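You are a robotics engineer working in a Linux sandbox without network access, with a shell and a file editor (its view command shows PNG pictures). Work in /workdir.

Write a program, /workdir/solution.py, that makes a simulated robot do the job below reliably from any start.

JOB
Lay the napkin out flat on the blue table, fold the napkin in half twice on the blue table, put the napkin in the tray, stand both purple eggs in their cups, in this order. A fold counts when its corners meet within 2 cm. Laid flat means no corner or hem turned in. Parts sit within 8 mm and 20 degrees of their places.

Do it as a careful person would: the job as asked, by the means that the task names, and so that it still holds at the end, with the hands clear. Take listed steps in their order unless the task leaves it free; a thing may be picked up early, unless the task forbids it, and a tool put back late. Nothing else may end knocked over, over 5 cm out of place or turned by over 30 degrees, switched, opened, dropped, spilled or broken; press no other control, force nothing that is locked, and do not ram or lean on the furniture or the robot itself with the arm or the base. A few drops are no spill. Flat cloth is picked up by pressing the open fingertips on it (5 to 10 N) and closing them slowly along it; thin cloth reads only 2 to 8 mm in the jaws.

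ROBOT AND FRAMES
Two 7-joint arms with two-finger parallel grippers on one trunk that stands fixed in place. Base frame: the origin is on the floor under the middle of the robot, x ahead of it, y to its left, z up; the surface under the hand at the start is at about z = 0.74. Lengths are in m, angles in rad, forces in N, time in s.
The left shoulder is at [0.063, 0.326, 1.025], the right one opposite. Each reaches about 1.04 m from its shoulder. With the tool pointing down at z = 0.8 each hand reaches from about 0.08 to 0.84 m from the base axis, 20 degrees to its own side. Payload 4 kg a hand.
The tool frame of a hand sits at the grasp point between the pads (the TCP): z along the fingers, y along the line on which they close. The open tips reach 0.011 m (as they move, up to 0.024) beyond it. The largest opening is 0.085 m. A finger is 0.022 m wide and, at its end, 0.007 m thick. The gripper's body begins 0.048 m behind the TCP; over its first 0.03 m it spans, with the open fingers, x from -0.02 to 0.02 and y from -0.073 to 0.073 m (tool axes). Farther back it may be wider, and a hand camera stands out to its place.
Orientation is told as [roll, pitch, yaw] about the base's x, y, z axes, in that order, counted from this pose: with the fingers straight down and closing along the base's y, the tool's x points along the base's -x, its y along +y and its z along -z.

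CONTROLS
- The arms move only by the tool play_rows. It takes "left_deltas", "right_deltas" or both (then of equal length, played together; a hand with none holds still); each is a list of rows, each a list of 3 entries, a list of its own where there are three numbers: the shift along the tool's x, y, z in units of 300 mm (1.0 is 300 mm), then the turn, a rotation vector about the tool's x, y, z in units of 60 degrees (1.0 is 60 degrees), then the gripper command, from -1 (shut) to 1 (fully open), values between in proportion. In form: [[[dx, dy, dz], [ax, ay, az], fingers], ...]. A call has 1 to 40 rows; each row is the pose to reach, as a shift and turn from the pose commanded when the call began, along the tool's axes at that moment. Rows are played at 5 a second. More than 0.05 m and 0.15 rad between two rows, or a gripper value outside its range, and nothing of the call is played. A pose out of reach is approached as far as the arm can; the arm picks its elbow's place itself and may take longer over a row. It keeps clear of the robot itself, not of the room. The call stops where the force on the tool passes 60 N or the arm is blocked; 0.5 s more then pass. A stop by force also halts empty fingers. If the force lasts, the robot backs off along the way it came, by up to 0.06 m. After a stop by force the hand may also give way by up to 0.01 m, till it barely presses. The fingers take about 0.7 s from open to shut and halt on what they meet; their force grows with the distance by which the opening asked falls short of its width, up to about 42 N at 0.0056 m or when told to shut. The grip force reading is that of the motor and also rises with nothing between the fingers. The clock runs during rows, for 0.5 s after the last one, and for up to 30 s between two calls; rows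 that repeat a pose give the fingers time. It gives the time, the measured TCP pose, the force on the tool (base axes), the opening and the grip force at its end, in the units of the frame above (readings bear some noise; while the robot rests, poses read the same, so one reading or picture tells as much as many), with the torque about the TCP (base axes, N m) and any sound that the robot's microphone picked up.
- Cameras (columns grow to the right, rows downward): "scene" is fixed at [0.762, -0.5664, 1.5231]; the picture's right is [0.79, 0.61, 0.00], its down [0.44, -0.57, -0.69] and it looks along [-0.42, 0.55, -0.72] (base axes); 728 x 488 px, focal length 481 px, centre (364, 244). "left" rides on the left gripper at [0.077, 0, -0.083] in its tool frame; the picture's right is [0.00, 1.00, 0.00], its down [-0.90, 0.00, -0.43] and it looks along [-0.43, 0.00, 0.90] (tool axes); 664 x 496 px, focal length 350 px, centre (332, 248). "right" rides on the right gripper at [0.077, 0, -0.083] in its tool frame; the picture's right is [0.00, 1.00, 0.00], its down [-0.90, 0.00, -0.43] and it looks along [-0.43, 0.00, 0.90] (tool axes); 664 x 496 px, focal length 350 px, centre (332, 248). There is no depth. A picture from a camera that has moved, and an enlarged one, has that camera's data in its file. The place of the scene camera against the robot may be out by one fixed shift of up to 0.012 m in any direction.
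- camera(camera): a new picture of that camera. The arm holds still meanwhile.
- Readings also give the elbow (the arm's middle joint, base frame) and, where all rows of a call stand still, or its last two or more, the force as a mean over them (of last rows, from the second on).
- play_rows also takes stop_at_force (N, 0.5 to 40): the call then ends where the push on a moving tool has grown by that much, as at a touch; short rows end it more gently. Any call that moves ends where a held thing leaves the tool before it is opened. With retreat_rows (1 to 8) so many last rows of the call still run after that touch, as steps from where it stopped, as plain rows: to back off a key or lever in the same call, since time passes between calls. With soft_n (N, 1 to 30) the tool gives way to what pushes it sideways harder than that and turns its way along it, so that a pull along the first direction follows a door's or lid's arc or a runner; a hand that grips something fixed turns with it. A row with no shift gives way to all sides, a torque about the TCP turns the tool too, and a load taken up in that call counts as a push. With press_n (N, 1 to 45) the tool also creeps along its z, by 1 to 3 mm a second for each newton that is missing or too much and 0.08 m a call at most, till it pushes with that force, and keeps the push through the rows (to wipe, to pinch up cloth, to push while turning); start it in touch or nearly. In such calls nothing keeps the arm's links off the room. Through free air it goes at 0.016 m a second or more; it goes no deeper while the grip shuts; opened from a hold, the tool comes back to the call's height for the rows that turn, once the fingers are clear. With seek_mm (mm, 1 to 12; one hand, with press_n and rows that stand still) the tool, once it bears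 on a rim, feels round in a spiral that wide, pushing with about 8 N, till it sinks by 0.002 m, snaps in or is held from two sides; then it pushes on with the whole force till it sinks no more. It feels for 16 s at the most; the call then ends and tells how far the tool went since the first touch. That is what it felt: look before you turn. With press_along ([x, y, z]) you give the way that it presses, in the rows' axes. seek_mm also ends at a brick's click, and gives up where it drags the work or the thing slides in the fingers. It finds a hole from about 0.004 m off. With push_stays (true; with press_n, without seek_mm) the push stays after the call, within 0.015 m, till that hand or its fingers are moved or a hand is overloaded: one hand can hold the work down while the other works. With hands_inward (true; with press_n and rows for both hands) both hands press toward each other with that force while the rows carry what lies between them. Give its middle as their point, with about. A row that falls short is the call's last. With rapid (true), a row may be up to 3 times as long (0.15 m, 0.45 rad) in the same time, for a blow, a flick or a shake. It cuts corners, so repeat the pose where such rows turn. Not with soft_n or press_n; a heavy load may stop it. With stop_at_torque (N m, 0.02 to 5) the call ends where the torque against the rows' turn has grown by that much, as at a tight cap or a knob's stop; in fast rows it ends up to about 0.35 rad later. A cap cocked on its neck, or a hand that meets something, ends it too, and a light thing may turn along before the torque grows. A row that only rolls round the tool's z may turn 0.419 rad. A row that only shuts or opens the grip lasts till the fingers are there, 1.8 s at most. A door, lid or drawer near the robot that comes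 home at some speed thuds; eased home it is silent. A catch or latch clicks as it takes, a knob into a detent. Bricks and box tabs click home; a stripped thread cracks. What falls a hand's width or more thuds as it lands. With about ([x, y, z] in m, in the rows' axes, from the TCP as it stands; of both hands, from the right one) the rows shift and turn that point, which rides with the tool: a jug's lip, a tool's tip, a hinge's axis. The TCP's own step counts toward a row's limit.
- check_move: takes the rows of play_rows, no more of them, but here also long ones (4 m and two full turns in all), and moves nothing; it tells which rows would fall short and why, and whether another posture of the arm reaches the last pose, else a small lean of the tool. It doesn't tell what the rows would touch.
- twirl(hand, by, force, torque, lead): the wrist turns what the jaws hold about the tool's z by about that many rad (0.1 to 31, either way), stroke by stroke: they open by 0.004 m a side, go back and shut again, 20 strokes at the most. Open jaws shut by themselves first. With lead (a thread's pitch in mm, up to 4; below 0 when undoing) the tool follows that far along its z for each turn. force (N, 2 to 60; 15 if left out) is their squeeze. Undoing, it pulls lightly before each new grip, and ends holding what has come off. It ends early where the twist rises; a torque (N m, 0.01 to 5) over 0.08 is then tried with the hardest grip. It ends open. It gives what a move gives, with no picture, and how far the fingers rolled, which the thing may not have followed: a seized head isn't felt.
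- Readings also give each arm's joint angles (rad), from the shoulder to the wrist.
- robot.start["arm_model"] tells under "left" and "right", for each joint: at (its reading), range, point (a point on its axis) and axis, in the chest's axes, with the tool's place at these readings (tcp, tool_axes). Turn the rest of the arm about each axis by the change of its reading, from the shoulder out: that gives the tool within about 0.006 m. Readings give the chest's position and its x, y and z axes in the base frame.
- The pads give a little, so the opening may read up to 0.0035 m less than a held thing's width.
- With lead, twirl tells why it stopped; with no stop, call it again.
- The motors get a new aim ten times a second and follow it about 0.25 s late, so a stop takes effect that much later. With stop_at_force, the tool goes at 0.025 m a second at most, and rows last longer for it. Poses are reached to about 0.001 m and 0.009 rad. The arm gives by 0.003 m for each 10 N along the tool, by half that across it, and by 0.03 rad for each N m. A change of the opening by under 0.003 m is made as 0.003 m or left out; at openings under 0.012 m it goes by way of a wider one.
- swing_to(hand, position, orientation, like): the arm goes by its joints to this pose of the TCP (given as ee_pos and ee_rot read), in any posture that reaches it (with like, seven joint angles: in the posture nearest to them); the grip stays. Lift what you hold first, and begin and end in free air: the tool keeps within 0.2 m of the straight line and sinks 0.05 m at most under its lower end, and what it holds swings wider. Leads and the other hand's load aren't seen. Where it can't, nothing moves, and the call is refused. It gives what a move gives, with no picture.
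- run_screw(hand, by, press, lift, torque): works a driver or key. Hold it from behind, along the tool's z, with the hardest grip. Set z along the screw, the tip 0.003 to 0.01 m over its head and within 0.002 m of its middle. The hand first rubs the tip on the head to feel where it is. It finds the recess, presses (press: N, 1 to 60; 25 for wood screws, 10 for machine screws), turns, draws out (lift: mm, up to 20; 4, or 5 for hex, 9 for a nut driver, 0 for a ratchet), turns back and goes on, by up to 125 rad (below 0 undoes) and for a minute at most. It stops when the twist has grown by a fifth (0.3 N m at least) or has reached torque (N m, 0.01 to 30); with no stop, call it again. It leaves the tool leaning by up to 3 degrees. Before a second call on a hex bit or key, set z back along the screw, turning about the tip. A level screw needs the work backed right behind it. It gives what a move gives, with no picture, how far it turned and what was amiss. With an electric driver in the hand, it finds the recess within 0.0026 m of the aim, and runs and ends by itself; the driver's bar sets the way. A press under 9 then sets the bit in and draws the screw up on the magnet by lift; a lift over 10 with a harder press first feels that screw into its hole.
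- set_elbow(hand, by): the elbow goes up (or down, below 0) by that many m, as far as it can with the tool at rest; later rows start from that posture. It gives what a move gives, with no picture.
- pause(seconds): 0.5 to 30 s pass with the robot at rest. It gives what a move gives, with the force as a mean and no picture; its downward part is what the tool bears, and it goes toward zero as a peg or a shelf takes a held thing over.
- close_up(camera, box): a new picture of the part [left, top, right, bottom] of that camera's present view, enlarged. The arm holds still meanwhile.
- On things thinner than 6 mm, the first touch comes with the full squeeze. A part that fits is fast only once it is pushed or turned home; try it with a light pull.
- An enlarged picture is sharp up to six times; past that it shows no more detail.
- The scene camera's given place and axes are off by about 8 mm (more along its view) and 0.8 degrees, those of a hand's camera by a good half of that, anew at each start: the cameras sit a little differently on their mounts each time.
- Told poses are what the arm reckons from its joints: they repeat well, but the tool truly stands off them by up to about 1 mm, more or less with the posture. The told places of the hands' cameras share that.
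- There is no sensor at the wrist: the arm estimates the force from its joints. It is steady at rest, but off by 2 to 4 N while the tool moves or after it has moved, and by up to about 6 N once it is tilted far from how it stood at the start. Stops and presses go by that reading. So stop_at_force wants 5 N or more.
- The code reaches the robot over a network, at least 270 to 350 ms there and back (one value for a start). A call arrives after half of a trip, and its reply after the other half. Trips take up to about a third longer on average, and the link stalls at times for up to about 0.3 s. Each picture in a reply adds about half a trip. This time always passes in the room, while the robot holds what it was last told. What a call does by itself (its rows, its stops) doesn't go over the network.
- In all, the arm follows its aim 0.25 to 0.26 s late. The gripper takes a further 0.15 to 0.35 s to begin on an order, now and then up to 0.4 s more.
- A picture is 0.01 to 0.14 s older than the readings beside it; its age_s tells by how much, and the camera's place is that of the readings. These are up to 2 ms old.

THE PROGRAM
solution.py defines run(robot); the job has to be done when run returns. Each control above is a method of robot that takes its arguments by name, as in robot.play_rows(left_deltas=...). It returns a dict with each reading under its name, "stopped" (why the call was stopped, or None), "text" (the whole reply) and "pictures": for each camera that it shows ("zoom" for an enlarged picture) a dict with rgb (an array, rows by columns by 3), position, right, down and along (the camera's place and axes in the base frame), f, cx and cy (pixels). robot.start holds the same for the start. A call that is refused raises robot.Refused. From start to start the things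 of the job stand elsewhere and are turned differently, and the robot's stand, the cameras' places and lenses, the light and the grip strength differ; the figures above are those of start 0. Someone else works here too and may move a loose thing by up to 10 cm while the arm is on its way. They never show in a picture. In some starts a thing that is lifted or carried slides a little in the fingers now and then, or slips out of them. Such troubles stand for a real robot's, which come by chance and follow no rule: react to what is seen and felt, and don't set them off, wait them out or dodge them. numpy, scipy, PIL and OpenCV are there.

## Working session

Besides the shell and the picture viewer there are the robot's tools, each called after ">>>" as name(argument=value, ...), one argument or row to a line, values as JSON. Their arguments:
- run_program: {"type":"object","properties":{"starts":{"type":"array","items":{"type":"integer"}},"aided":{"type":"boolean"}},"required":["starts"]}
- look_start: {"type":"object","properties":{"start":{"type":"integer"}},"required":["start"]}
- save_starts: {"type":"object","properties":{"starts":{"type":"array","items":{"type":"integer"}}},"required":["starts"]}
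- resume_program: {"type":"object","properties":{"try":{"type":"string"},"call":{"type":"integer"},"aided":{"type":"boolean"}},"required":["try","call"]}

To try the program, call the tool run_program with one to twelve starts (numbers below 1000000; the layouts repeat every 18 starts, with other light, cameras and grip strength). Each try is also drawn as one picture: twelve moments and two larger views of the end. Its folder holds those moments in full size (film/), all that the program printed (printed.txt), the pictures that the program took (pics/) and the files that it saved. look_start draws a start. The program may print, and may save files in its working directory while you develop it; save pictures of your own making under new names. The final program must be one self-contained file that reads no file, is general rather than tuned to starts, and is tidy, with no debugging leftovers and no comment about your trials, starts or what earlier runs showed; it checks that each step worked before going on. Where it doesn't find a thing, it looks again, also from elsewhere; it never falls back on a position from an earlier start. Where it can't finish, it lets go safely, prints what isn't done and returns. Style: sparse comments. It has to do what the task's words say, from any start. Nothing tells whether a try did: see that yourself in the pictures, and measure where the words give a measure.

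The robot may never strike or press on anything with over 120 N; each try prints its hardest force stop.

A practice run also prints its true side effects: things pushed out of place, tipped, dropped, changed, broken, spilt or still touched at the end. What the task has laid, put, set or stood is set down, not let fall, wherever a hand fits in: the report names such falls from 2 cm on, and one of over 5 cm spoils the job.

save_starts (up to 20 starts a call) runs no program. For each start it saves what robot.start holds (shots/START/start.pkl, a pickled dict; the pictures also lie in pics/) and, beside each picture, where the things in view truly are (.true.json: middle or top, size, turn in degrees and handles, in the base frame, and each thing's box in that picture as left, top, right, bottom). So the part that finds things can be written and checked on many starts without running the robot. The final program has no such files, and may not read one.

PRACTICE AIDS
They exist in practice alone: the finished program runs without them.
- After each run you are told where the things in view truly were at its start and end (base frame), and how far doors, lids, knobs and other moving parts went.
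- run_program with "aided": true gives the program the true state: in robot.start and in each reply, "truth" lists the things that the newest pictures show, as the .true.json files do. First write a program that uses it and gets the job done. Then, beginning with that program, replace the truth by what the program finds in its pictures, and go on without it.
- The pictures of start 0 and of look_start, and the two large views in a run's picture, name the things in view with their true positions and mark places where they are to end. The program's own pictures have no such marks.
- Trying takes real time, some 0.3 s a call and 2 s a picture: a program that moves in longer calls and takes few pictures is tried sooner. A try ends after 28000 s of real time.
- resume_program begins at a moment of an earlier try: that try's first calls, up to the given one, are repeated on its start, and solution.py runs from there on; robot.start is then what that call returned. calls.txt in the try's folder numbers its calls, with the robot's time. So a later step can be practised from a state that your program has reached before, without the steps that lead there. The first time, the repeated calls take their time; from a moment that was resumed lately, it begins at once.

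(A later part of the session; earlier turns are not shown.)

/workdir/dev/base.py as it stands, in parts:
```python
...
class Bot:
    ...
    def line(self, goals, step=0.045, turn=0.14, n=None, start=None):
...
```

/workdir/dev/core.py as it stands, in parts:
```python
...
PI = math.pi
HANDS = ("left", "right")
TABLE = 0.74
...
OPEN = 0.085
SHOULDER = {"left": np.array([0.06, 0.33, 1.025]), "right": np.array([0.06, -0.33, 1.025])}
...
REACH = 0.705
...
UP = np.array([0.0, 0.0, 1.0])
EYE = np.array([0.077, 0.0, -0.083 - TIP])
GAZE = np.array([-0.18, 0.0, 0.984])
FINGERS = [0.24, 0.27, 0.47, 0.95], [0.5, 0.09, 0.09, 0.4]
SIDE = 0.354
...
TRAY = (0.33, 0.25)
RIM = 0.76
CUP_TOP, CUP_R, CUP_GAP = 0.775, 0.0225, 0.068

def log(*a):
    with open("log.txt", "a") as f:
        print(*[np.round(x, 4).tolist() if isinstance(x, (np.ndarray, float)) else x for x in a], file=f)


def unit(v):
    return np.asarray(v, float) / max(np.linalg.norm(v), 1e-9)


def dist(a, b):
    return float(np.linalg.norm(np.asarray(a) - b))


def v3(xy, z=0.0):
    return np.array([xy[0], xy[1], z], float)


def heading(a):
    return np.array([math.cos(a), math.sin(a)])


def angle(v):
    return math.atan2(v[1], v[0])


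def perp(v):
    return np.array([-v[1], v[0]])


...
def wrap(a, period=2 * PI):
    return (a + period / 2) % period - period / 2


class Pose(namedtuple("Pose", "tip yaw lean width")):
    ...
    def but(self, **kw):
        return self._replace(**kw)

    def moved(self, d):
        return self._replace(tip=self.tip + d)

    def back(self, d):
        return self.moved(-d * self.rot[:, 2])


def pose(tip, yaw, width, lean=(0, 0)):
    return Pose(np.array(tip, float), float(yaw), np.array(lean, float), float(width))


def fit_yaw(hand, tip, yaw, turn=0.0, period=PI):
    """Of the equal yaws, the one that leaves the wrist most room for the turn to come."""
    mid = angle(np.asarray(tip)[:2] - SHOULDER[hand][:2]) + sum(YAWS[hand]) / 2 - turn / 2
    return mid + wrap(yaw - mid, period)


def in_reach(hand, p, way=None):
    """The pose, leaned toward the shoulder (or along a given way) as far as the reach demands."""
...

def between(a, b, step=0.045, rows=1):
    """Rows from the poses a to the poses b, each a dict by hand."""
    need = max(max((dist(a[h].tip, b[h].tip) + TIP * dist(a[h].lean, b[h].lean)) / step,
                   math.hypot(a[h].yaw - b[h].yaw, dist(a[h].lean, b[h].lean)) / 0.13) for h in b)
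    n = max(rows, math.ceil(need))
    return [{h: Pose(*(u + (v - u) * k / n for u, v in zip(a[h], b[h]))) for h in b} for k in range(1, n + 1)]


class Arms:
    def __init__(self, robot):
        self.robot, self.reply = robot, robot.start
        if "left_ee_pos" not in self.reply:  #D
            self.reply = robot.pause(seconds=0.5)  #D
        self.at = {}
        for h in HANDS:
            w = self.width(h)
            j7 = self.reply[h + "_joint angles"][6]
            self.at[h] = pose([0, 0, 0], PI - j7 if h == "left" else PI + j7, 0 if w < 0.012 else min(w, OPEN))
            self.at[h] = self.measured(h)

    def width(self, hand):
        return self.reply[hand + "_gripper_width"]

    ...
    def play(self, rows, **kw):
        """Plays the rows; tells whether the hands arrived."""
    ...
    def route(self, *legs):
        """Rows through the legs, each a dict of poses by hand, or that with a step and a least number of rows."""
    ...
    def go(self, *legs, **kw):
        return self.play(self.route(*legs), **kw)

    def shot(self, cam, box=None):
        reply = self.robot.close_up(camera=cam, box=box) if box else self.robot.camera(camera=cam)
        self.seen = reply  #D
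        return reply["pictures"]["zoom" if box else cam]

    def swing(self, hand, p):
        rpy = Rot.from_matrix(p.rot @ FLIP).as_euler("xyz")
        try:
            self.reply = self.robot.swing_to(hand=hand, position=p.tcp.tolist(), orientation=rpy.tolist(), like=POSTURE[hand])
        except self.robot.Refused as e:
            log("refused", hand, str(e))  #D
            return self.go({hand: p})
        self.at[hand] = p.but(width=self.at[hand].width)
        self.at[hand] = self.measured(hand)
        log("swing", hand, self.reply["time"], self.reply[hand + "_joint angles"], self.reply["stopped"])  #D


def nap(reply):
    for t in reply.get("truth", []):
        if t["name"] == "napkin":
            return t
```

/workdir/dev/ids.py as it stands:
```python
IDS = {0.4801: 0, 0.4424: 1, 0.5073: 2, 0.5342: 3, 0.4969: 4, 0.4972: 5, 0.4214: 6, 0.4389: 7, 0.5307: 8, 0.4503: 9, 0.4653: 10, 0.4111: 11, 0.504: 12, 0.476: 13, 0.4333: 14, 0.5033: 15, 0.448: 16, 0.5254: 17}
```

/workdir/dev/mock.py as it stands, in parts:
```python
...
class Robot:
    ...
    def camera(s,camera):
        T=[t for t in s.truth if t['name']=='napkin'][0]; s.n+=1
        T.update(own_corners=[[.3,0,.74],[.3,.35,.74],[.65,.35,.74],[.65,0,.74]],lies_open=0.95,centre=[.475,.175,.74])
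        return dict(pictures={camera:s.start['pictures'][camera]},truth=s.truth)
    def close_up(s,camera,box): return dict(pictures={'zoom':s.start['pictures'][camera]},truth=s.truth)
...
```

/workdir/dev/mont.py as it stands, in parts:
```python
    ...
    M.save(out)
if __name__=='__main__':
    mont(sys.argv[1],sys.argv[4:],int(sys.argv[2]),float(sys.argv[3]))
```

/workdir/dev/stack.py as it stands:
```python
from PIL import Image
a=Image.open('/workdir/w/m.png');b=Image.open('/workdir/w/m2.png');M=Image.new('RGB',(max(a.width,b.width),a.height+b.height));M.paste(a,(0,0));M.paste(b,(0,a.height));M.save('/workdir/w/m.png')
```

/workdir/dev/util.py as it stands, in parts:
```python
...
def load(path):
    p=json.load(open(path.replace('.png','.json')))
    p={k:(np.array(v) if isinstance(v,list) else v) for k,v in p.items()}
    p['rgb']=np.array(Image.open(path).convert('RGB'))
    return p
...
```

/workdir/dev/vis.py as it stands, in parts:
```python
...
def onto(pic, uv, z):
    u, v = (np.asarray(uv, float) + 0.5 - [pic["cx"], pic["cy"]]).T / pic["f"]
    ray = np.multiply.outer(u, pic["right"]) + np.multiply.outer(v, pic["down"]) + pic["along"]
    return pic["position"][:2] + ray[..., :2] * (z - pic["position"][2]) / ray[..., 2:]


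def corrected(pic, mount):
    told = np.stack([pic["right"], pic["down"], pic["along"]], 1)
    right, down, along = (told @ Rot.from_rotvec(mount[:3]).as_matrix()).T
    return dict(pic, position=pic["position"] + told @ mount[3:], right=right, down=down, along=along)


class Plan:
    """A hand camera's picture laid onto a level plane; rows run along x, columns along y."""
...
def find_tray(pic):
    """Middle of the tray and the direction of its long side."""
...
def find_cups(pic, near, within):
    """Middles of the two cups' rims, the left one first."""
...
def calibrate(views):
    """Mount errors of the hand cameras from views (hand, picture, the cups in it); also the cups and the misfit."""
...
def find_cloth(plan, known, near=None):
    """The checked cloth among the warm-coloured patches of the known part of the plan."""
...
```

```bash
cd /workdir/dev; python - <<'E'
s=open('core.py').read()
s=s.replace('''def between(''','''def grounded(p):
    """The pose shifted so that the low edge of the leaning fingertips meets the aim."""
    tilt = np.linalg.norm(p.lean)
    return p.moved(v3(-0.008 * unit(p.lean) * min(1, tilt / 0.15), 0.011 * math.sin(tilt)))


def aimed(hand, target, far, yaw=None, lean=(0, 0)):
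    """A pose that has the target in the clear part of the hand's picture, that far from the camera."""
    to = unit((SHOULDER[hand] - target)[:2])
    for a in np.arange(0, 1.0, 0.02):
        p = pose(target, fit_yaw(hand, target, PI, 0, 2 * PI) if yaw is None else yaw, OPEN, lean + a * to)
        p = p.moved(-p.rot @ (EYE + far * GAZE))
        if dist(p.wrist, SHOULDER[hand]) < REACH:
            break
    return p


def between(''')
s=s.replace('''def nap(reply):''','''def nap(reply):  #D''').replace('''    for t in reply.get("truth", []):
        if t["name"] == "napkin":
            return t''','''    return next((t for t in reply.get("truth", []) if t["name"] == "napkin"), None)  #D''')
s=s.replace('''    def shot(self, cam, box=None):
        reply = self.robot.close_up(camera=cam, box=box) if box else self.robot.camera(camera=cam)
        self.seen = reply  #D
        return reply["pictures"]["zoom" if box else cam]
''','''    def travel(self, goals, *then, height=0.85):
        """Up, across and down to the goals."""
        up = {h: reachable(h, self.at[h].but(tip=v3(self.at[h].tip, max(self.at[h].tip[2], height)))) for h in goals}
        over = {h: reachable(h, p.but(tip=v3(p.tip, max(p.tip[2], height)))) for h, p in goals.items()}
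        return self.go(*[leg for leg, end in ((up, self.at), (over, goals))
                         if any(dist(leg[h].tip, end[h].tip) > 1e-6 for h in goals)], goals, *then)

    def shot(self, hand):
        self.seen = self.robot.close_up(camera=hand, box=ZOOM)
        pic = dict(self.seen["pictures"]["zoom"], open=self.width(hand) > 0.08)
        DUMP.append(dict(hand=hand, time=self.reply["time"], mount=self.mount[hand], truth=self.seen.get("truth"), open=pic["open"], tag=TAG[0]))  #D
        return corrected(pic, self.mount[hand])
''')
s=s.replace('''        self.at = {}
''','''        self.at, self.mount = {}, {h: np.zeros(6) for h in HANDS}
''')
s=s.replace('''def grounded(p):''','''def reachable(hand, p):
    return in_reach(hand, p) or p


def grounded(p):''')
s=s.replace('''FINGERS =''','''ZOOM = [125, 0, 539, 310]
FINGERS =''')
s=s.replace('''def log(*a):
    with open("log.txt", "a") as f:
        print(*[np.round(x, 4).tolist() if isinstance(x, (np.ndarray, float)) else x for x in a], file=f)
''','''DUMP, TAG = [], [""]  #D
def log(*a):  #D
    with open("log.txt", "a") as f:  #D
        print(*[np.round(x, 4).tolist() if isinstance(x, (np.ndarray, float)) else x for x in a], file=f)  #D
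''')
open('core.py','w').write(s)
E
cat > job.py <<'E'


class GiveUp(Exception):
    pass


Grip = namedtuple("Grip", "pose inward")
SIGN = {"left": 1, "right": -1}
OTHER = {"left": "right", "right": "left"}
CLOTH_Z = TABLE + 0.001
HELD = 0.0008
BITE = 0.038


def edge_grip(hand, hem, inward, toward=None, width=0.045):
    """One finger on the table just outside the hem, the other on the cloth."""
    tip = v3(hem + inward * (width / 2 - 0.0055), CLOTH_Z)
    yaw = fit_yaw(hand, tip, angle(inward) - PI / 2, 0 if toward is None else wrap(angle(toward) - angle(inward)))
    p = in_reach(hand, pose(tip, yaw, width), heading(yaw))
    return Grip(grounded(p), inward) if p and np.linalg.norm(p.lean) < 0.8 else None


def corner_grip(hand, corner, along, toward):
    """The grip across one of the corner's hems: across the one that doesn't run along the given way, if it can."""
    options = [(edge_grip(hand, corner.p + VAR["inset"] * side, inward, toward), inward @ along)
               for inward, side in ((corner.a, corner.b), (corner.b, corner.a))]
    options = [(np.linalg.norm(g.pose.lean) - 0.6 * fit, k, g) for k, (g, fit) in enumerate(options) if g]
    return min(options)[2] if options else None


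class Job:
    def __init__(self, robot):
        self.arms = Arms(robot)

    # Looking

    def survey(self):
        """Finds the tray and the cups, and from the cups how the hand cameras really sit."""
        A = self.arms
        first = A.robot.start["pictures"]["right"]
        A.swing("right", pose([0.45, -0.28, 1.02], PI, OPEN))
        A.swing("left", pose([0.45, 0.26, 1.02], PI, OPEN))
        for aim in ((0.48, -0.18), (0.58, -0.18), (0.38, -0.18), (0.48, -0.35), (0.48, 0.0)):
            A.travel({"right": aimed("right", v3(aim, RIM), 0.68, lean=(-0.3, 0))})
            wide = A.shot("right")
            tray = find_tray(wide)
            cups = tray and find_cups(wide, tray[0], 0.15)
            if cups is not None:
                break
        else:
            raise GiveUp("the tray with the cups was not found")
        for _ in range(3):
            views = []
            for hand in ("right", "left"):
                if hand == "left":
                    A.travel({"right": pose([0.4, cups[0, 1] - 0.4, 1.0], PI - 0.5, OPEN)})
                straight = angle(cups[0] - SHOULDER[hand][:2]) + PI
                for far, turn, aside in ((0.45, 0, 0.13), (0.45, 0, -0.13), (0.4, 1.2, 0), (0.2, 1.2, 0), (0.2, -1.2, 0), (0.4, -1.2, 0)):
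                    yaw = straight + turn
                    A.travel({hand: aimed(hand, v3(cups.mean(0) + aside * perp(heading(yaw)), CUP_TOP), far, yaw)})
                    pic = A.shot(hand)
                    seen = find_cups(pic, cups.mean(0), 0.04)
                    log("cups", hand, far, seen)  #D
                    if seen is not None:
                        views.append((hand, pic, seen))
            A.travel({"left": pose([0.45, cups[0, 1] + 0.4, 1.05], PI, OPEN)})
            if all(sum(v[0] == h for v in views) >= 4 for h in HANDS):
                mount, cups, misfit = calibrate(views)
                log("calib", A.reply["time"], mount["left"], mount["right"], cups, float(misfit))  #D
                if misfit < 5:
                    break
        else:
            raise GiveUp("the hand cameras could not be checked on the cups")
        A.mount, self.cups = mount, cups
        self.tray, self.tray_way = find_tray(corrected(wide, mount["right"])) or tray
        log("tray", self.tray, self.tray_way)  #D
        self.edge = self.tray[0] - 0.195
        self.site = np.array([self.edge + 0.235, self.tray[1] + 0.37])

    def cloth_in(self, pic, lo, hi, near=None):
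        plan = Plan(pic, lo, hi, CLOTH_Z)
        off = plan.grid - self.tray
        in_tray = (abs(off @ self.tray_way) < TRAY[0] / 2 + 0.02) & (abs(off @ perp(self.tray_way)) < TRAY[1] / 2 + 0.02)
        return find_cloth(plan, ~in_tray & (plan.grid[..., 0] > self.edge + 0.005) & (off[..., 1] < 0.735), near)

    def rest(self, hand):
        y = self.site[1] + (0.35 if hand == "left" else -0.42)
        return pose([0.42, y, 1.0], fit_yaw(hand, [0.42, y], PI, 0, 2 * PI), OPEN)

    def overview(self, aim=None, hand="left", busy=False):
        """The whole napkin from above; with busy, the other hand stays where it is."""
        A = self.arms
        aim, cloth = self.site if aim is None else aim, None
        for elsewhere in ((0.15, 0), (0, 0.2), (0, -0.2), (-0.1, 0)):
            goals = {hand: aimed(hand, v3(aim, TABLE), 0.66, lean=(-0.3, 0))}
            A.travel(goals if busy else {**goals, OTHER[hand]: self.rest(OTHER[hand])})
            cloth = self.cloth_in(A.shot(hand), aim - 0.35, aim + 0.35)
            report("overview", A, cloth)  #D
            if cloth and (cloth.whole or busy or dist(cloth.middle, aim) < 0.03):
                break
            aim = cloth.middle if cloth else self.site + elsewhere
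        if not cloth:
            raise GiveUp("the napkin was not found")
        return cloth

    def corners_close_up(self, grips, corners):
        """The corners again, each seen from just over its grip."""
        A = self.arms
        if not A.travel({h: aimed(h, v3(k.p + 0.015 * (k.a + k.b), TABLE), 0.21, grips[h].pose.yaw, grips[h].pose.lean)
                         for h, k in corners.items()}):
            return None
        fresh = {}
        for h, k in corners.items():
            cloth = self.cloth_in(A.shot(h), k.p - 0.09, k.p + 0.09, k.p)
            same = [c for c in cloth.points() if dist(c.p, k.p) < 0.015] if cloth else []
            report("close", A, cloth, k)  #D
            if not same:
                return None
            fresh[h] = same[0]
        return fresh

    # Handling cloth

    def pinch(self, grips):
        """Presses the open fingertips down and sweeps the outer finger in; tells whether every hand holds cloth."""
        A = self.arms
        if not A.travel({h: g.pose.back(0.07) for h, g in grips.items()},
                        ({h: g.pose.back(0.005) for h, g in grips.items()}, 0.03), height=0.8):
            return False
        now = dict(A.at)
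        A.play([{h: now[h].but(width=now[h].width * f).moved(v3(g.inward) * now[h].width / 2 * (1 - f)) for h, g in grips.items()}
                for f in (1, 1, 1, 1, 1, 0.87, 0.74, 0.61, 0.48, 0.35, 0, 0, 0)], press_n=7)
        log("  pinch", A.reply["time"], [(h, np.round(A.at[h].lean, 2).tolist(), round(A.at[h].yaw, 2), A.width(h)) for h in grips])  #D
        return all(A.width(h) > HELD for h in grips)

    def carry(self, *legs):
        """Goes through the legs, also after one hand has lost the cloth; tells whether all hands still hold it."""
        A = self.arms
        hands = list(legs[0][0])
        rows = A.route(*legs)
        for _ in hands:
            if A.play(rows) or "left the tool" not in (A.reply["stopped"] or ""):
                break
            i = min(range(len(rows)), key=lambda i: dist(rows[i][hands[0]].tip, A.at[hands[0]].tip))
            rows = between(A.at, rows[i]) + rows[i + 1:]
        return not A.reply["stopped"] and all(A.width(h) > HELD for h in hands)

    def let_go(self, hands=HANDS, width=0.05):
        A = self.arms
        if any(A.at[h].tip[2] > 0.78 and HELD < A.width(h) < 0.02 for h in hands):
            A.go(({h: reachable(h, A.at[h].but(tip=v3(A.at[h].tip, 0.775))) for h in hands}, 0.025))
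        now = {h: A.at[h].but(width=max(width, A.at[h].width)) for h in hands}
        A.play([now] * 3 + between(now, {h: p.back(0.06) for h, p in now.items()}, 0.025))

    def take_corners(self, corners, along):
        """Pinches a corner with each given hand; gives the yaws at which the grips face each other."""
        toward = {h: np.array([0.0, -SIGN[h]]) for h in corners}
        grips = {h: corner_grip(h, k, along[h], toward[h]) for h, k in corners.items()}
        corners = all(grips.values()) and self.corners_close_up(grips, corners)
        if not corners:
            return None
        grips = {h: corner_grip(h, k, along[h], toward[h]) for h, k in corners.items()}
        if not (all(grips.values()) and self.pinch(grips)):
            self.let_go(corners)
            return None
        return {h: g.pose.yaw + wrap(angle(toward[h]) - angle(g.inward)) for h, g in grips.items()}

    def take_pair(self, corners):
        """Two neighbouring corners at once, if such a pair lies handy."""
        pairs = [(p.match + q.match - abs(p.p[0] - q.p[0]) - 0.3 * (p.p[0] + q.p[0]), p, q) for p in corners for q in corners
                 if abs(p.kind - q.kind) == 1 and p.p[1] - q.p[1] > 0.08 and dist(p.p, q.p) > 0.2]
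        if not pairs:
            return None
        _, p, q = max(pairs, key=lambda pair: pair[0])
        return self.take_corners({"left": p, "right": q}, {"left": unit(q.p - p.p), "right": unit(p.p - q.p)})

    def take_in_turn(self, corner):
        """Draws the napkin out by one corner until a neighbouring one shows, and takes that with the other hand."""
        A = self.arms
        yaws = self.take_corners({"left": corner}, {"left": np.zeros(2)})
        if not yaws:
            return None
        for twist in (0, 1.2, -1.2):
            def at(dx, dy, z, turn):
                return {"left": reachable("left", pose(v3(self.site + (dx, dy), z), yaws["left"] + turn, 0))}
            A.travel({"right": self.rest("right")})
            if not self.carry(({"left": reachable("left", A.at["left"].moved(0.08 * UP))}, 0.03), (at(0.05, -0.05, 1.2, twist), 0.04),
                              (at(0.05, -0.13, 1.14, twist), 0.03), (at(-0.03, 0.22, 0.77, 0), 0.025)):
                break
            cloth = self.overview(self.site + (0.03, -0.1), "right", busy=True)
            others = [k for k in cloth.points() if k.match > 0.7 and abs(k.kind - corner.kind) == 1
                      and 0.24 < dist(k.p, A.at["left"].tip[:2]) < SIDE + 0.02]
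            if others and corner.match > 0.6:
                more = self.take_corners({"right": others[0]}, {"right": unit(A.at["left"].tip[:2] - others[0].p)})
                if more:
                    return {**yaws, **more}
            elif corner.match <= 0.6:
                break
        self.let_go(["left"])
        return None

    def spread(self, yaws):
        """Hangs the napkin from the two held corners and lays it down hem first."""
        A = self.arms
        way = VAR["way"]
        end = self.site[0] + way * (SIDE / 2 - VAR["inset"])

        def at(x, z):
            row = {h: pose([x, self.site[1] + SIGN[h] * (SIDE / 2 - BITE - VAR["slack"]), z], yaws[h], 0) for h in HANDS}
            return {h: grounded(in_reach(h, p, heading(p.yaw)) or reachable(h, p)) for h, p in row.items()}

        held = self.carry(({h: reachable(h, A.at[h].moved(0.06 * UP)) for h in HANDS}, 0.03), (at(end - way * 0.30, 1.12), 0.04),
                          (at(end - way * 0.37, 1.11), 0.02), (at(end - way * 0.03, 0.77), 0.025), (at(end, TABLE + VAR["z"]), 0.012))
        log("  laid", A.reply["time"], held, [A.width(h) for h in HANDS])  #D
        if held:
            now = dict(A.at)
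            w = VAR["w"]
            A.play([{h: now[h].but(width=w * f).moved([0, SIGN[h] * w / 2 * f, 0]) for h in HANDS}
                    for f in [0] * 4 + list(np.linspace(0.15, 1, 9)) + [1]], **({"press_n": VAR["press"]} if VAR["press"] else {}))
        self.let_go()

    def flatten(self):
        aim = self.site + (0.08, 0)
        for attempt in range(7):
            cloth = self.overview(aim)
            aim = None
            if attempt == 6:
                break
            VAR.update(VARIANTS[(SID[0] * 5 + attempt) % len(VARIANTS)] if cloth.area > 0.08 else VARIANTS[0])  #D
            log("CYCLE", attempt, f"{cloth.area / SIDE ** 2:.2f}", VAR)  #D
            points = cloth.points()
            corners = [k for k in points if k.match > 0.7]
            yaws = self.take_pair(corners)
            if not yaws and cloth.area < 0.08 and points:
                yaws = self.take_in_turn(points[0])
            if yaws:
                self.spread(yaws)
E
cat > dbg.py <<'E'


VAR, SID = {}, [0]
VARIANTS = [dict(way=way, inset=inset, z=z, press=press, w=w, slack=0.003) for inset in (0.016, 0.009) for way in (1, -1)
            for z, press, w in ((0.004, 6, 0.085), (0.006, 0, 0.06))]


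def report(tag, A, cloth, k=None):
    T = nap(A.seen)
    c = np.array(T["own_corners"]) if T else np.zeros((4, 3))
    out = []
    for q in (cloth.points() if cloth else []):
        j = int(np.argmin(np.linalg.norm(c[:, :2] - q.p, axis=1)))
        if (q.match > 0.55 or dist(c[j, :2], q.p) < 0.008) and (k is None or dist(k.p, q.p) < 0.03):
            d = np.round((q.p - c[j, :2]) * 1000).astype(int)
            out.append(f"c{j}k{q.kind}:{q.match:.2f}({d[0]},{d[1]})")
    if tag == "close":
        return log("  close", *out)
    log(tag, A.reply["time"], T and T["lies_open"], "top", T and T["top_z"], [round(dist(c[i], c[i - 1]) * 1000) for i in range(4)],
        cloth and f"area {cloth.area / SIDE ** 2:.3f} {'' if cloth.whole else 'CUT'}", *out)


def run(robot):
    import traceback, pickle
    SID[0] = IDS[min(IDS, key=lambda k: abs(k - robot.start.get("left_ee_pos", [0])[0]))]
    try:
        main(robot)
    except Exception:
        log("CRASH", traceback.format_exc())
    pickle.dump(DUMP, open("dump.pkl", "wb"))
E
cat > m1.py <<'E'


def main(robot):
    J = Job(robot)
    J.survey()
    J.flatten()
E
cat > build.sh <<'E'
#!/bin/bash
cd /workdir/dev; cat core.py vis.py job.py ids.py dbg.py $1 > ../solution.py; python -m pyflakes ../solution.py 2>/dev/null; python -c "import ast;ast.parse(open('../solution.py').read())"
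E
chmod +x build.sh; ./build.sh m1.py
```

```text
(no output)
```

>>> run_program(
  starts=[16,9],
  aided=true,
)

```text
start 16: the program ran to its end; ended at 164 s after 69 calls; force stops 0; side effects: none; picture: runs/016_start16/film.png
truly, at the start (base frame, m): napkin middle [0.508, 0.108, 0.756], its own corners [[0.49, 0.077, 0.74], [0.428, 0.056, 0.745], [0.402, 0.193, 0.741], [0.671, 0.116, 0.742]], 36% lying open; blue table top [0.547, 0.198, 0.74], turned 90.0 degrees; breakfast tray top [0.402, -0.28, 0.745], turned -90.0 degrees; purple egg middle [0.355, -0.54, 0.761], turned -165.0 degrees; purple egg middle [0.527, -0.501, 0.775], turned 89.0 degrees; double egg cup middle [0.525, -0.28, 0.76], turned 90.0 degrees; tray middle [0.402, -0.28, 0.75], turned -90.0 degrees; drying stand middle [0.493, -0.5, 0.747], turned 179.0 degrees; green iced cake middle [0.367, 0.4, 0.752], turned -175.0 degrees
truly, at the end (base frame, m): napkin middle [0.49, 0.088, 0.742], its own corners [[0.581, -0.076, 0.742], [0.321, -0.079, 0.742], [0.32, 0.265, 0.741], [0.585, 0.232, 0.742]], 88% lying open; blue table top [0.547, 0.198, 0.74], turned 90.0 degrees; breakfast tray top [0.402, -0.28, 0.745], turned -90.0 degrees; purple egg middle [0.355, -0.54, 0.761], turned -165.0 degrees; purple egg middle [0.527, -0.501, 0.775], turned 89.0 degrees; tray middle [0.402, -0.28, 0.75], turned -90.0 degrees; double egg cup middle [0.525, -0.28, 0.76], turned 90.0 degrees; drying stand middle [0.493, -0.5, 0.747], turned 179.0 degrees
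truly, parts that move: pink cake box right back ear turns from 90 (shut) to 0 (open) degrees: 0 at the start, 0 to 0 on the way, 0 at the end; pink cake box right side turns from 90 (shut) to 0 (open) degrees: 0 at the start, 0 to 0 on the way, 0 at the end; pink cake box right front ear turns from 90 (shut) to 0 (open) degrees: -0 at the start, -0 to -0 on the way, -0 at the end; pink cake box right lid wing turns from 90 (shut) to 0 (open) degrees: 0 at the start, 0 to 0 on the way, 0 at the end; pink cake box back wall turns from 90 (shut) to 0 (open) degrees: -0 at the start, -0 to -0 on the way, -0 at the end; pink cake box front wall turns from 90 (shut) to 0 (open) degrees: -0 at the start, -0 to -0 on the way, -0 at the end; pink cake box wall top turns from 90 (shut) to 0 (open) degrees: -0 at the start, -0 to -0 on the way, -0 at the end; pink cake box inner wall turns from 90 (shut) to 0 (open) degrees: 0 at the start, 0 to 0 on the way, 0 at the end

start 9: the program ran to its end; ended at 315 s after 123 calls; force stops 0; side effects: none; picture: runs/016_start9/film.png
truly, at the start (base frame, m): napkin middle [0.484, 0.236, 0.755], its own corners [[0.448, 0.221, 0.741], [0.393, 0.289, 0.745], [0.506, 0.329, 0.741], [0.594, 0.114, 0.741]], 32% lying open; blue table top [0.547, 0.398, 0.74], turned 90.0 degrees; breakfast tray top [0.402, -0.08, 0.745], turned -90.0 degrees; purple egg middle [0.264, -0.277, 0.761], turned 26.0 degrees; purple egg middle [0.595, -0.292, 0.761], turned 42.0 degrees; double egg cup middle [0.525, -0.08, 0.76], turned 90.0 degrees; tray middle [0.402, -0.08, 0.75], turned -90.0 degrees; drying stand middle [0.437, -0.265, 0.747], turned -180.0 degrees; green iced cake middle [0.367, 0.6, 0.752], turned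 -175.0 degrees
truly, at the end (base frame, m): napkin middle [0.483, 0.316, 0.751], its own corners [[0.577, 0.222, 0.741], [0.413, 0.298, 0.74], [0.416, 0.549, 0.742], [0.443, 0.249, 0.748]], 41% lying open; blue table top [0.547, 0.398, 0.74], turned 90.0 degrees; breakfast tray top [0.402, -0.08, 0.745], turned -90.0 degrees; purple egg middle [0.264, -0.277, 0.761], turned 26.0 degrees; purple egg middle [0.595, -0.292, 0.761], turned 42.0 degrees; tray middle [0.402, -0.08, 0.75], turned -90.0 degrees; double egg cup middle [0.525, -0.08, 0.76], turned 90.0 degrees; drying stand middle [0.437, -0.265, 0.747], turned -180.0 degrees
truly, parts that move: pink cake box right side turns from 90 (shut) to 0 (open) degrees: 0 at the start, 0 to 0 on the way, 0 at the end; pink cake box right back ear turns from 90 (shut) to 0 (open) degrees: 0 at the start, 0 to 0 on the way, 0 at the end; pink cake box right front ear turns from 90 (shut) to 0 (open) degrees: -0 at the start, -0 to -0 on the way, -0 at the end; pink cake box right lid wing turns from 90 (shut) to 0 (open) degrees: 0 at the start, 0 to 0 on the way, 0 at the end; pink cake box back wall turns from 90 (shut) to 0 (open) degrees: -0 at the start, -0 to -0 on the way, -0 at the end; pink cake box front wall turns from 90 (shut) to 0 (open) degrees: -0 at the start, -0 to -0 on the way, -0 at the end; pink cake box lid turns from 90 (shut) to 0 (open) degrees: -0 at the start, -0 to -0 on the way, -0 at the end; pink cake box lid flap turns from 90 (shut) to 0 (open) degrees: 0 at the start, 0 to 0 on the way, 0 at the end
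```

```bash
cd /workdir; grep -v '^cups' runs/016_start16/log.txt | cut -c1-220; grep -c 'cups.*None' runs/016_start*/log.txt; grep -v '^cups' runs/016_start9/log.txt | cut -c1-200 | head -50
```

```text
swing right 8.8 [-0.278, 0.255, -0.515, 1.607, 0.127, 1.312, -0.258] None
swing left 17.8 [-0.155, 0.25, -0.419, 1.6, 0.101, 1.312, -0.281] None
calib 72.9 [-0.0023, 0.0028, -0.0056, 0.0017, -0.0, 0.0003] [-0.0009, 0.0122, -0.0006, -0.0002, -0.0009, -0.004] [[0.5248, -0.2465], [0.5248, -0.3147]] 1.3705
tray [0.401, -0.281] [1.0, 0.0]
overview 76.0 0.36 top 0.803 [185, 66, 140, 280] area 0.366  c2k0:0.95(-2,-1) c3k1:0.91(-1,-1)
CYCLE 0 0.37 {'way': 1, 'inset': 0.016, 'z': 0.004, 'press': 6, 'w': 0.085, 'slack': 0.003}
  close c2k0:0.99(-1,-1)
  pinch 85.5 [('left', [-0.0, -0.0], 3.76, 0.0056)]
overview 99.7 0.36 top 0.782 [108, 252, 250, 246] area 0.371 CUT c1k1:0.96(-1,0) c0k2:0.77(12,3)
  close c1k1:0.99(0,1)
  pinch 110.0 [('right', [-0.0, -0.0], 2.49, 0.0059)]
  laid 118.9 True [0.002, 0.002]
overview 128.8 0.9 top 0.77 [349, 332, 289, 334] area 0.923  c1k0:0.91(14,-9) c3k1:0.91(-3,1) c0k2:0.79(-4,-3) c2k1:0.59(10,2)
CYCLE 1 0.92 {'way': 1, 'inset': 0.016, 'z': 0.006, 'press': 0, 'w': 0.06, 'slack': 0.003}
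  close c3k1:0.99(0,0)
  close c0k2:0.98(-1,-2)
  pinch 139.0 [('left', [-0.0, -0.0], 3.08, 0.0043), ('right', [0.0, -0.0], 3.23, 0.005)]
  laid 147.5 True [0.002, 0.002]
overview 156.8 0.88 top 0.761 [308, 260, 344, 267] area 0.897  c2k0:0.87(0,-1) c1k0:0.77(-2,-1)
CYCLE 2 0.90 {'way': -1, 'inset': 0.016, 'z': 0.004, 'press': 6, 'w': 0.085, 'slack': 0.003}
overview 158.4 0.88 top 0.761 [308, 260, 344, 267] area 0.897  c2k0:0.87(0,-1) c1k0:0.77(-2,-1)
CYCLE 3 0.90 {'way': -1, 'inset': 0.016, 'z': 0.006, 'press': 0, 'w': 0.06, 'slack': 0.003}
overview 160.2 0.88 top 0.761 [308, 260, 344, 267] area 0.897  c2k0:0.86(0,-1) c1k0:0.77(-3,-1)
CYCLE 4 0.90 {'way': 1, 'inset': 0.009, 'z': 0.004, 'press': 6, 'w': 0.085, 'slack': 0.003}
overview 162.0 0.88 top 0.761 [308, 260, 344, 267] area 0.896  c2k0:0.87(0,-1) c1k0:0.78(-2,-1)
CYCLE 5 0.90 {'way': 1, 'inset': 0.009, 'z': 0.006, 'press': 0, 'w': 0.06, 'slack': 0.003}
overview 163.7 0.88 top 0.761 [308, 260, 344, 267] area 0.896  c2k0:0.86(0,-1) c1k0:0.77(-2,-1)
runs/016_start16/log.txt:0
runs/016_start9/log.txt:0
swing right 8.6 [-0.229, 0.243, -0.449, 1.613, 0.108, 1.306, -0.232] None
swing left 19.0 [-0.178, 0.255, -0.454, 1.597, 0.113, 1.316, -0.291] None
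calib 72.0 [-0.001, 0.0033, 0.008, -0.0008, 0.0048, -0.004] [-0.0019, -0.002, -0.0076, -0.0027, -0.0004, -0.0014] [[0.5248, -0.0452], [0.5248, -0.1135]] 1.0176
tray [0.402, -0.08] [1.0, 0.0]
overview 74.6 0.32 top 0.794 [181, 88, 120, 232] area 0.318  c3k1:0.96(1,0) c0k1:0.63(-26,-71) c1k1:0.11(1,2)
CYCLE 0 0.32 {'way': 1, 'inset': 0.016, 'z': 0.004, 'press': 6, 'w': 0.085, 'slack': 0.003}
  close c3k1:0.99(1,2)
  pinch 84.5 [('left', [-0.01, -0.0], 2.81, 0.0071)]
   ! 88.0 stopped in row 5 (left hand): the held thing left the tool; the commanded pose is now the measured one
overview 93.9 0.32 top 0.794 [187, 87, 120, 229] area 0.321  c0k1:0.65(-26,-72) c3k0:0.54(6,-2) c1k1:-0.03(3,3)
CYCLE 1 0.32 {'way': 1, 'inset': 0.016, 'z': 0.004, 'press': 6, 'w': 0.085, 'slack': 0.003}
  close c0k1:0.84(-26,-70)
  pinch 104.0 [('left', [-0.0, -0.0], 1.99, 0.0028)]
overview 118.6 0.36 top 0.794 [153, 195, 169, 227] area 0.366 CUT c2k1:0.14(4,3)
overview 133.7 0.3 top 0.794 [171, 201, 62, 94] area 0.311 CUT c2k1:0.72(60,4)
   ! 140.3 left hand out of reach, approached as far as the arm can: row 12 (row 12: joint 6, 7 at its end (1 is at the shoulder); short by 0.008 m and 0.017 rad)
overview 143.0 0.09 top 1.13 [179, 223, 107, 151] area 0.357 CUT
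overview 158.9 0.14 top 0.808 [39, 39, 56, 116] area 0.146 
CYCLE 2 0.15 {'way': 1, 'inset': 0.016, 'z': 0.004, 'press': 6, 'w': 0.085, 'slack': 0.003}
  close
  pinch 169.5 [('left', [-0.0, -0.01], 3.24, 0.008)]
overview 181.8 0.34 top 0.792 [24, 287, 99, 265] area 0.357 CUT c1k1:0.88(1,0) c2k0:0.23(1,0)
overview 189.1 0.34 top 0.783 [23, 287, 99, 264] area 0.349  c1k1:0.85(0,-1) c2k0:0.28(-2,-1)
CYCLE 3 0.35 {'way': 1, 'inset': 0.016, 'z': 0.004, 'press': 6, 'w': 0.085, 'slack': 0.003}
  close c1k1:0.94(0,0)
  pinch 199.1 [('left', [-0.0, 0.0], 2.66, 0.002)]
   ! 209.1 left hand out of reach, approached as far as the arm can: row 15 (row 15: joint 3, 7 at its end (1 is at the shoulder); short by 0.013 m and 0.017 rad)
overview 211.9 0.15 top 1.048 [101, 310, 288, 157] area 0.517 CUT c0k1:0.59(62,140) c3k1:-0.21(2,2)
   ! 222.6 left hand out of reach, approached as far as the arm can: row 31 (row 31: joint 1, 7 at its end (1 is at the shoulder); short by 0.012 m and 0.035 rad)
overview 225.3 0.22 top 0.928 [63, 221, 216, 85] area 0.298 CUT c3k2:0.78(83,36)
   ! 230.5 left hand out of reach, approached as far as the arm can: row 5 (row 5: joint 1, 7 at its end (1 is at the shoulder); short by 0.019 m and 0.14 rad)
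overview 233.3 0.2 top 1.025 [64, 303, 286, 152] area 0.331 CUT c1k1:0.59(128,156) c3k2:0.57(80,28) c2k1:0.25(0,6) c3k1:-0.01(3,2)
   ! 235.7 left hand out of reach, approached as far as the arm can: row 4 (row 4: joint 1, 7 at its end (1 is at the shoulder); short by 0.025 m and 0.017 rad)
overview 245.1 0.25 top 0.799 [62, 123, 29, 154] area 0.255  c3k2:0.60(80,28) c3k1:0.59(0,-1) c2k0:0.25(-1,1)
CYCLE 4 0.25 {'way': 1, 'inset': 0.016, 'z': 0.004, 'press': 6, 'w': 0.085, 'slack': 0.003}
  close c3k2:0.56(78,30)
  pinch 258.2 [('left', [0.0, 0.0], 0.35, 0.0028)]
overview 273.6 0.28 top 0.795 [53, 194, 101, 258] area 0.303 CUT c2k0:0.60(-1,0) c1k0:-0.14(1,-1)
overview 281.0 0.3 top 0.78 [53, 194, 100, 258] area 0.306  c2k0:0.54(-2,-5) c1k1:-0.14(1,-5)
CYCLE 5 0.31 {'way': 1, 'inset': 0.016, 'z': 0.004, 'press': 6, 'w': 0.085, 'slack': 0.003}
  close c2k0:0.30(-4,-5)
  pinch 292.8 [('left', [-0.0, -0.0], 5.24, 0.002)]
overview 307.6 0.4 top 0.794 [138, 181, 220, 268] area 0.424 CUT
overview 314.7 0.41 top 0.778 [137, 181, 251, 301] area 0.417  c2k0:0.48(0,-3)
```

```bash
cd /workdir/dev; cat > dv.py <<'E'
import pickle, json, glob, os, sys
from PIL import Image
_d=os.path.dirname(os.path.abspath(__file__))
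exec(open(_d+'/core.py').read()); exec(open(_d+'/vis.py').read())
def pics(run):
    D=pickle.load(open(f'{run}/dump.pkl','rb')); fs=sorted(glob.glob(f'{run}/pics/*_zoom.png'))
    if len(fs)!=len(D): fs=fs[-len(D):]
    for d,f in zip(D,fs):
        p={k:(np.array(v) if isinstance(v,list) else v) for k,v in json.load(open(f[:-3]+'json')).items()}
        p['open']=d['open']; d['file']=f; d['pic']=corrected(p,d['mount']); d['nap']=nap({'truth':d['truth'] or []})
        d['name']=os.path.basename(run.rstrip('/')).replace('start','s')+f" t{d['time']:.0f}"
        yield d
def rgb(d):
    d['pic']['rgb']=np.array(Image.open(d['file']).convert('RGB')); return d['pic']
def tile(d,span,px,centre=None,marks=True):
    pic=rgb(d); T=d['nap']
    c=np.array(centre if centre is not None else T['centre'][:2] if T else onto(pic,[332,248],TABLE))
    pl=Plan(pic,c-span/2,c+span/2+span/px,0.741,span/px); im=np.ascontiguousarray(pl.rgb[:px,:px][::-1,::-1].clip(0,255).astype('u1'))
    if T and marks:
        for j,q in enumerate(T['own_corners']):
            rc=(np.array(q[:2])-pl.lo)/pl.res; P=(int(px-1-rc[1]),int(px-1-rc[0]))
            cv2.circle(im,P,2,(255,0,0),-1); cv2.putText(im,f"{j}",(P[0]+3,P[1]),0,0.4,(255,0,0),1)
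    cv2.putText(im,d['name']+(f" {T['lies_open']}" if T else '')+' '+d['tag'],(2,11),0,0.4,(255,255,255),1)
    return im
def sheet(tiles,cols,out='/workdir/w/m.png'):
    tiles=list(tiles)
    while len(tiles)%cols: tiles.append(tiles[0]*0)
    Image.fromarray(np.vstack([np.hstack(tiles[i:i+cols]) for i in range(0,len(tiles),cols)])).save(out)
def high(d): return d['pic']['position'][2]>1.2 and d['time']>73
if __name__=='__main__':
    cols,span,px=int(sys.argv[1]),float(sys.argv[2]),int(sys.argv[3]); cond=sys.argv[4]
    sheet([tile(d,span,px) for r in sys.argv[5:] for d in pics(r) if eval(cond,globals(),dict(d=d,t=d['time'],tag=d['tag']))][:60],cols)
E
ls ../runs/016_start16/pics | head -12; python dv.py 5 0.5 320 "high(d) and (t<158 or '_s9' in d['name']) and not 205<t<240" ../runs/016_start16 ../runs/016_start9
```

```text
000_left.json
000_left.png
000_right.json
000_right.png
000_scene.json
000_scene.png
006_zoom.json
006_zoom.png
009_zoom.json
009_zoom.png
011_zoom.json
011_zoom.png
```

View /workdir/w/m.png

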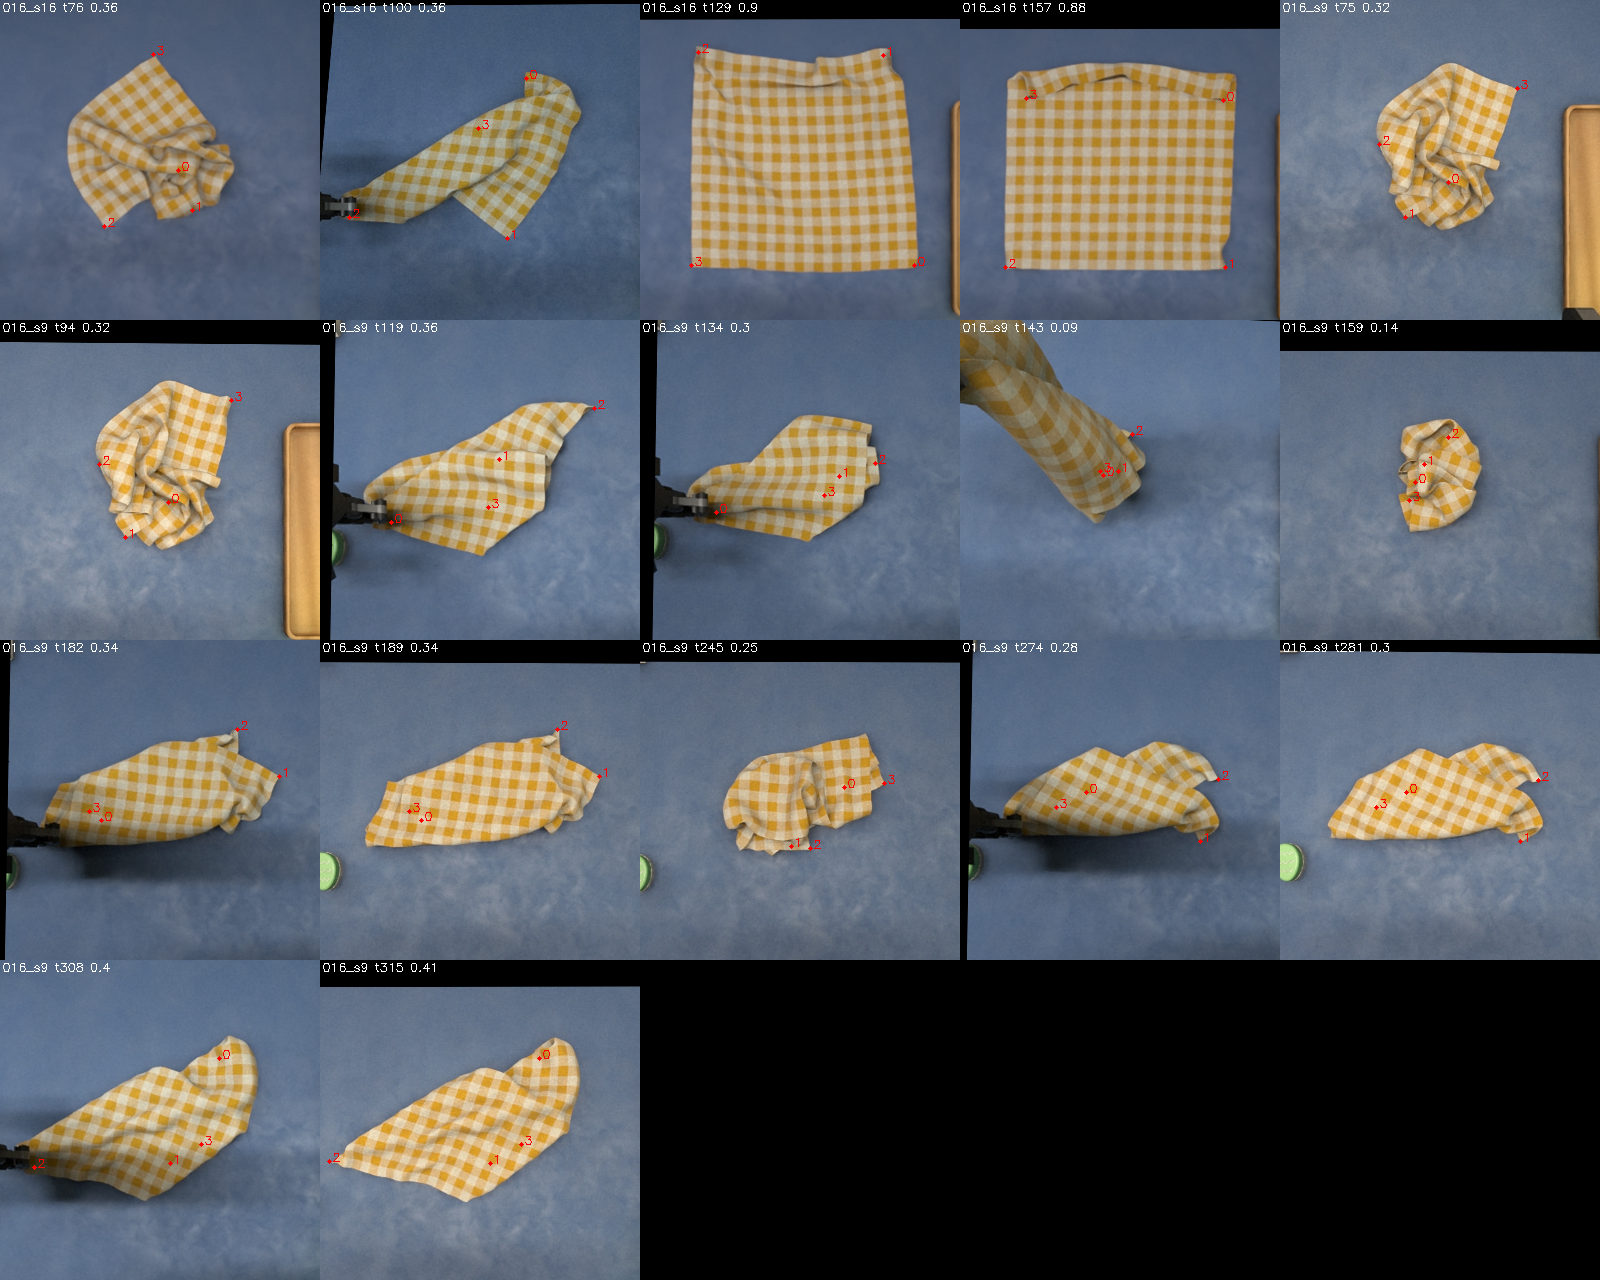

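```bash
cd /workdir/dev; python - <<'E'
s=open('job.py').read()
a=s.index('def edge_grip'); b=s.index('class Job')
s=s[:a]+'''def edge_grip(hand, hem, inward):
    """One finger on the table just outside the hem, the other on the cloth."""
    width = VAR["bite"] + 0.006
    tip = v3(hem + inward * (VAR["bite"] - width / 2), CLOTH_Z)
    yaw = fit_yaw(hand, tip, angle(inward) - PI / 2)
    p = in_reach(hand, pose(tip, yaw, width), heading(yaw))
    return Grip(grounded(p), inward) if p and np.linalg.norm(p.lean) < 0.8 else None


def corner_grip(hand, corner, along):
    """The grip at a corner that leans least and closes most nearly along the given way."""
    options = [(edge_grip(hand, corner.p + VAR["inset"] * side, inward), inward @ along)
               for inward, side in ((corner.a, corner.b), (corner.b, corner.a))]
    options = [(np.linalg.norm(g.pose.lean) - 0.6 * fit, k, g) for k, (g, fit) in enumerate(options) if g]
    return min(options)[2] if options else None


def neighbours(p, q):
    along = unit(q.p - p.p)
    straight = abs(dist(p.p, q.p) - 0.345) < 0.02 and max(p.a @ along, p.b @ along) > 0.95 > -0.95 > min(q.a @ along, q.b @ along)
    return min(p.match, q.match) > (0.3 if straight else 0.7) and (straight or abs(p.kind - q.kind) == 1)


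'''+s[b:]
s=s.replace('''        for _ in hands:
            if A.play(rows) or''','''        for _ in range(4):
            if A.play(rows) or''').replace('''            i = min(range(len(rows))''','''            log("  lost", [A.width(h) for h in hands])  #D
            if all(A.width(h) < HELD for h in hands):
                break
            i = min(range(len(rows))''')
a=s.index('    def take_corners')
s=s[:a]+'''    def take_corners(self, corners, along):
        """Pinches a corner with each given hand."""
        grips = {h: corner_grip(h, k, along[h]) for h, k in corners.items()}
        corners = all(grips.values()) and self.corners_close_up(grips, corners)
        if not corners:
            return False
        grips = {h: corner_grip(h, k, along[h]) for h, k in corners.items()}
        return all(grips.values()) and self.pinch(grips)

    def take_pair(self, cloth):
        """Takes two neighbouring corners at once; gives the grips' span and the way to lay the napkin."""
        points = cloth.points()
        pairs = [(p.match + q.match - abs(p.p[0] - q.p[0]) - 0.3 * (p.p[0] + q.p[0]), p, q) for p in points for q in points
                 if neighbours(p, q) and p.p[1] - q.p[1] > (0.03 if p.p[0] < q.p[0] else 0.1) and dist(p.p, q.p) > 0.2]
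        if not pairs:
            return None
        _, p, q = max(pairs, key=lambda pair: pair[0])
        along = unit(q.p - p.p)
        if not self.take_corners({"left": p, "right": q}, {"left": along, "right": -along}):
            return None
        return SIDE - 2 * VAR["bite"], 1 if cloth.area < 0.07 else np.sign((p.p - cloth.middle) @ perp(along))

    def take_in_turn(self, corner):
        """Draws the napkin out by one corner, then takes a neighbouring corner or else the widest place."""
        A = self.arms
        if not self.take_corners({"left": corner}, {"left": np.array([0, -1])}):
            return None

        def at(dx, dy, z):
            return {"left": reachable("left", pose(v3(self.site + (dx, dy), z), PI, 0))}

        if not self.carry(({"left": reachable("left", A.at["left"].moved(0.08 * UP))}, 0.02), (at(0.05, -0.05, 1.2), 0.04),
                          (at(0.05, -0.13, 1.14), 0.03), (at(-0.01, 0.22, 0.77), 0.025)):
            return None
        cloth = self.overview(self.site + (0.03, -0.08), "right", busy=True)
        held = A.at["left"].tip[:2]
        for k in cloth.points():
            if k.match > 0.7 and 0.24 < dist(k.p, held) < SIDE + 0.01 and abs(k.kind - corner.kind) == 1:
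                if self.take_corners({"right": k}, {"right": unit(held - k.p)}):
                    return dist(A.at["left"].tip, A.at["right"].tip), 1
                self.let_go(["right"])
                break
        axis = unit(cloth.middle - held)
        far = np.linalg.norm(cloth.line - held, axis=1)
        wide = abs((cloth.line - held) @ perp(axis)) * (cloth.true & (far > 0.24) & (far < 0.4))
        for i in np.argsort(-wide)[:200:10]:
            inward = unit(perp(cloth.line[(i + 15) % len(far)] - cloth.line[i - 15]))
            grip = edge_grip("right", cloth.line[i], inward)
            if grip and wide[i] > 0:
                log("  widest", cloth.line[i], inward)  #D
                return self.pinch({"right": grip}) and (dist(A.at["left"].tip, A.at["right"].tip), 1)
        return None

    def spread(self, span, way):
        """Hangs the napkin from both hands and lays it down, trailing, along x or against it."""
        A = self.arms
        end = self.site[0] + way * (SIDE / 2 - VAR["inset"])

        def at(x, z):
            row = {h: pose([x, self.site[1] + SIGN[h] * (span / 2 - VAR["slack"]), z], PI, 0) for h in HANDS}
            return {h: grounded(in_reach(h, p, heading(PI)) or reachable(h, p)) for h, p in row.items()}

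        held = self.carry(({h: reachable(h, A.at[h].moved(0.06 * UP)) for h in HANDS}, 0.02), (at(end - way * 0.30, 1.12), 0.04),
                          (at(end - way * 0.37, 1.11), 0.02), (at(end - way * 0.03, 0.77), 0.025), (at(end, TABLE + 0.004), 0.012))
        log("  laid", A.reply["time"], way, held, [A.width(h) for h in HANDS])  #D
        if held:
            now = dict(A.at)
            w = VAR["w"]
            A.play([{h: now[h].but(width=w * f).moved([0, SIGN[h] * w / 2 * f, 0]) for h in HANDS}
                    for f in [0] * 4 + list(np.linspace(0.15, 1, 9)) + [1]], **({"press_n": VAR["press"]} if VAR["press"] else {}))

    def flatten(self):
        aim = self.site + (0.08, 0)
        for attempt in range(7):
            cloth = self.overview(aim)
            aim = None
            if attempt == 6:
                break
            VAR.update(VARIANTS[(SID[0] * 5 + attempt) % len(VARIANTS)])  #D
            log("CYCLE", attempt, f"{cloth.area / SIDE ** 2:.2f}", *VAR.values())  #D
            hold = self.take_pair(cloth)
            if not hold and not any(self.arms.at[h].width == 0 for h in HANDS) and cloth.points():
                self.arms.travel({"right": self.rest("right")})
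                hold = self.take_in_turn(max(cloth.points(), key=lambda k: k.match))
            if hold:
                self.spread(*hold)
            self.let_go()
'''
open('job.py','w').write(s)
s=open('dbg.py').read()
a=s.index('VARIANTS ='); b=s.index('def report')
s=s[:a]+'''VARIANTS = [dict(bite=bite, inset=inset, press=press, w=w, slack=0.003) for inset in (0.016, 0.009) for press, w in ((6, 0.085), (0, 0.06))
            for bite in (0.0355, 0.0375, 0.0395)]


'''+s[b:]
open('dbg.py','w').write(s)
E
./build.sh m1.py
```

```text
(no output)
```

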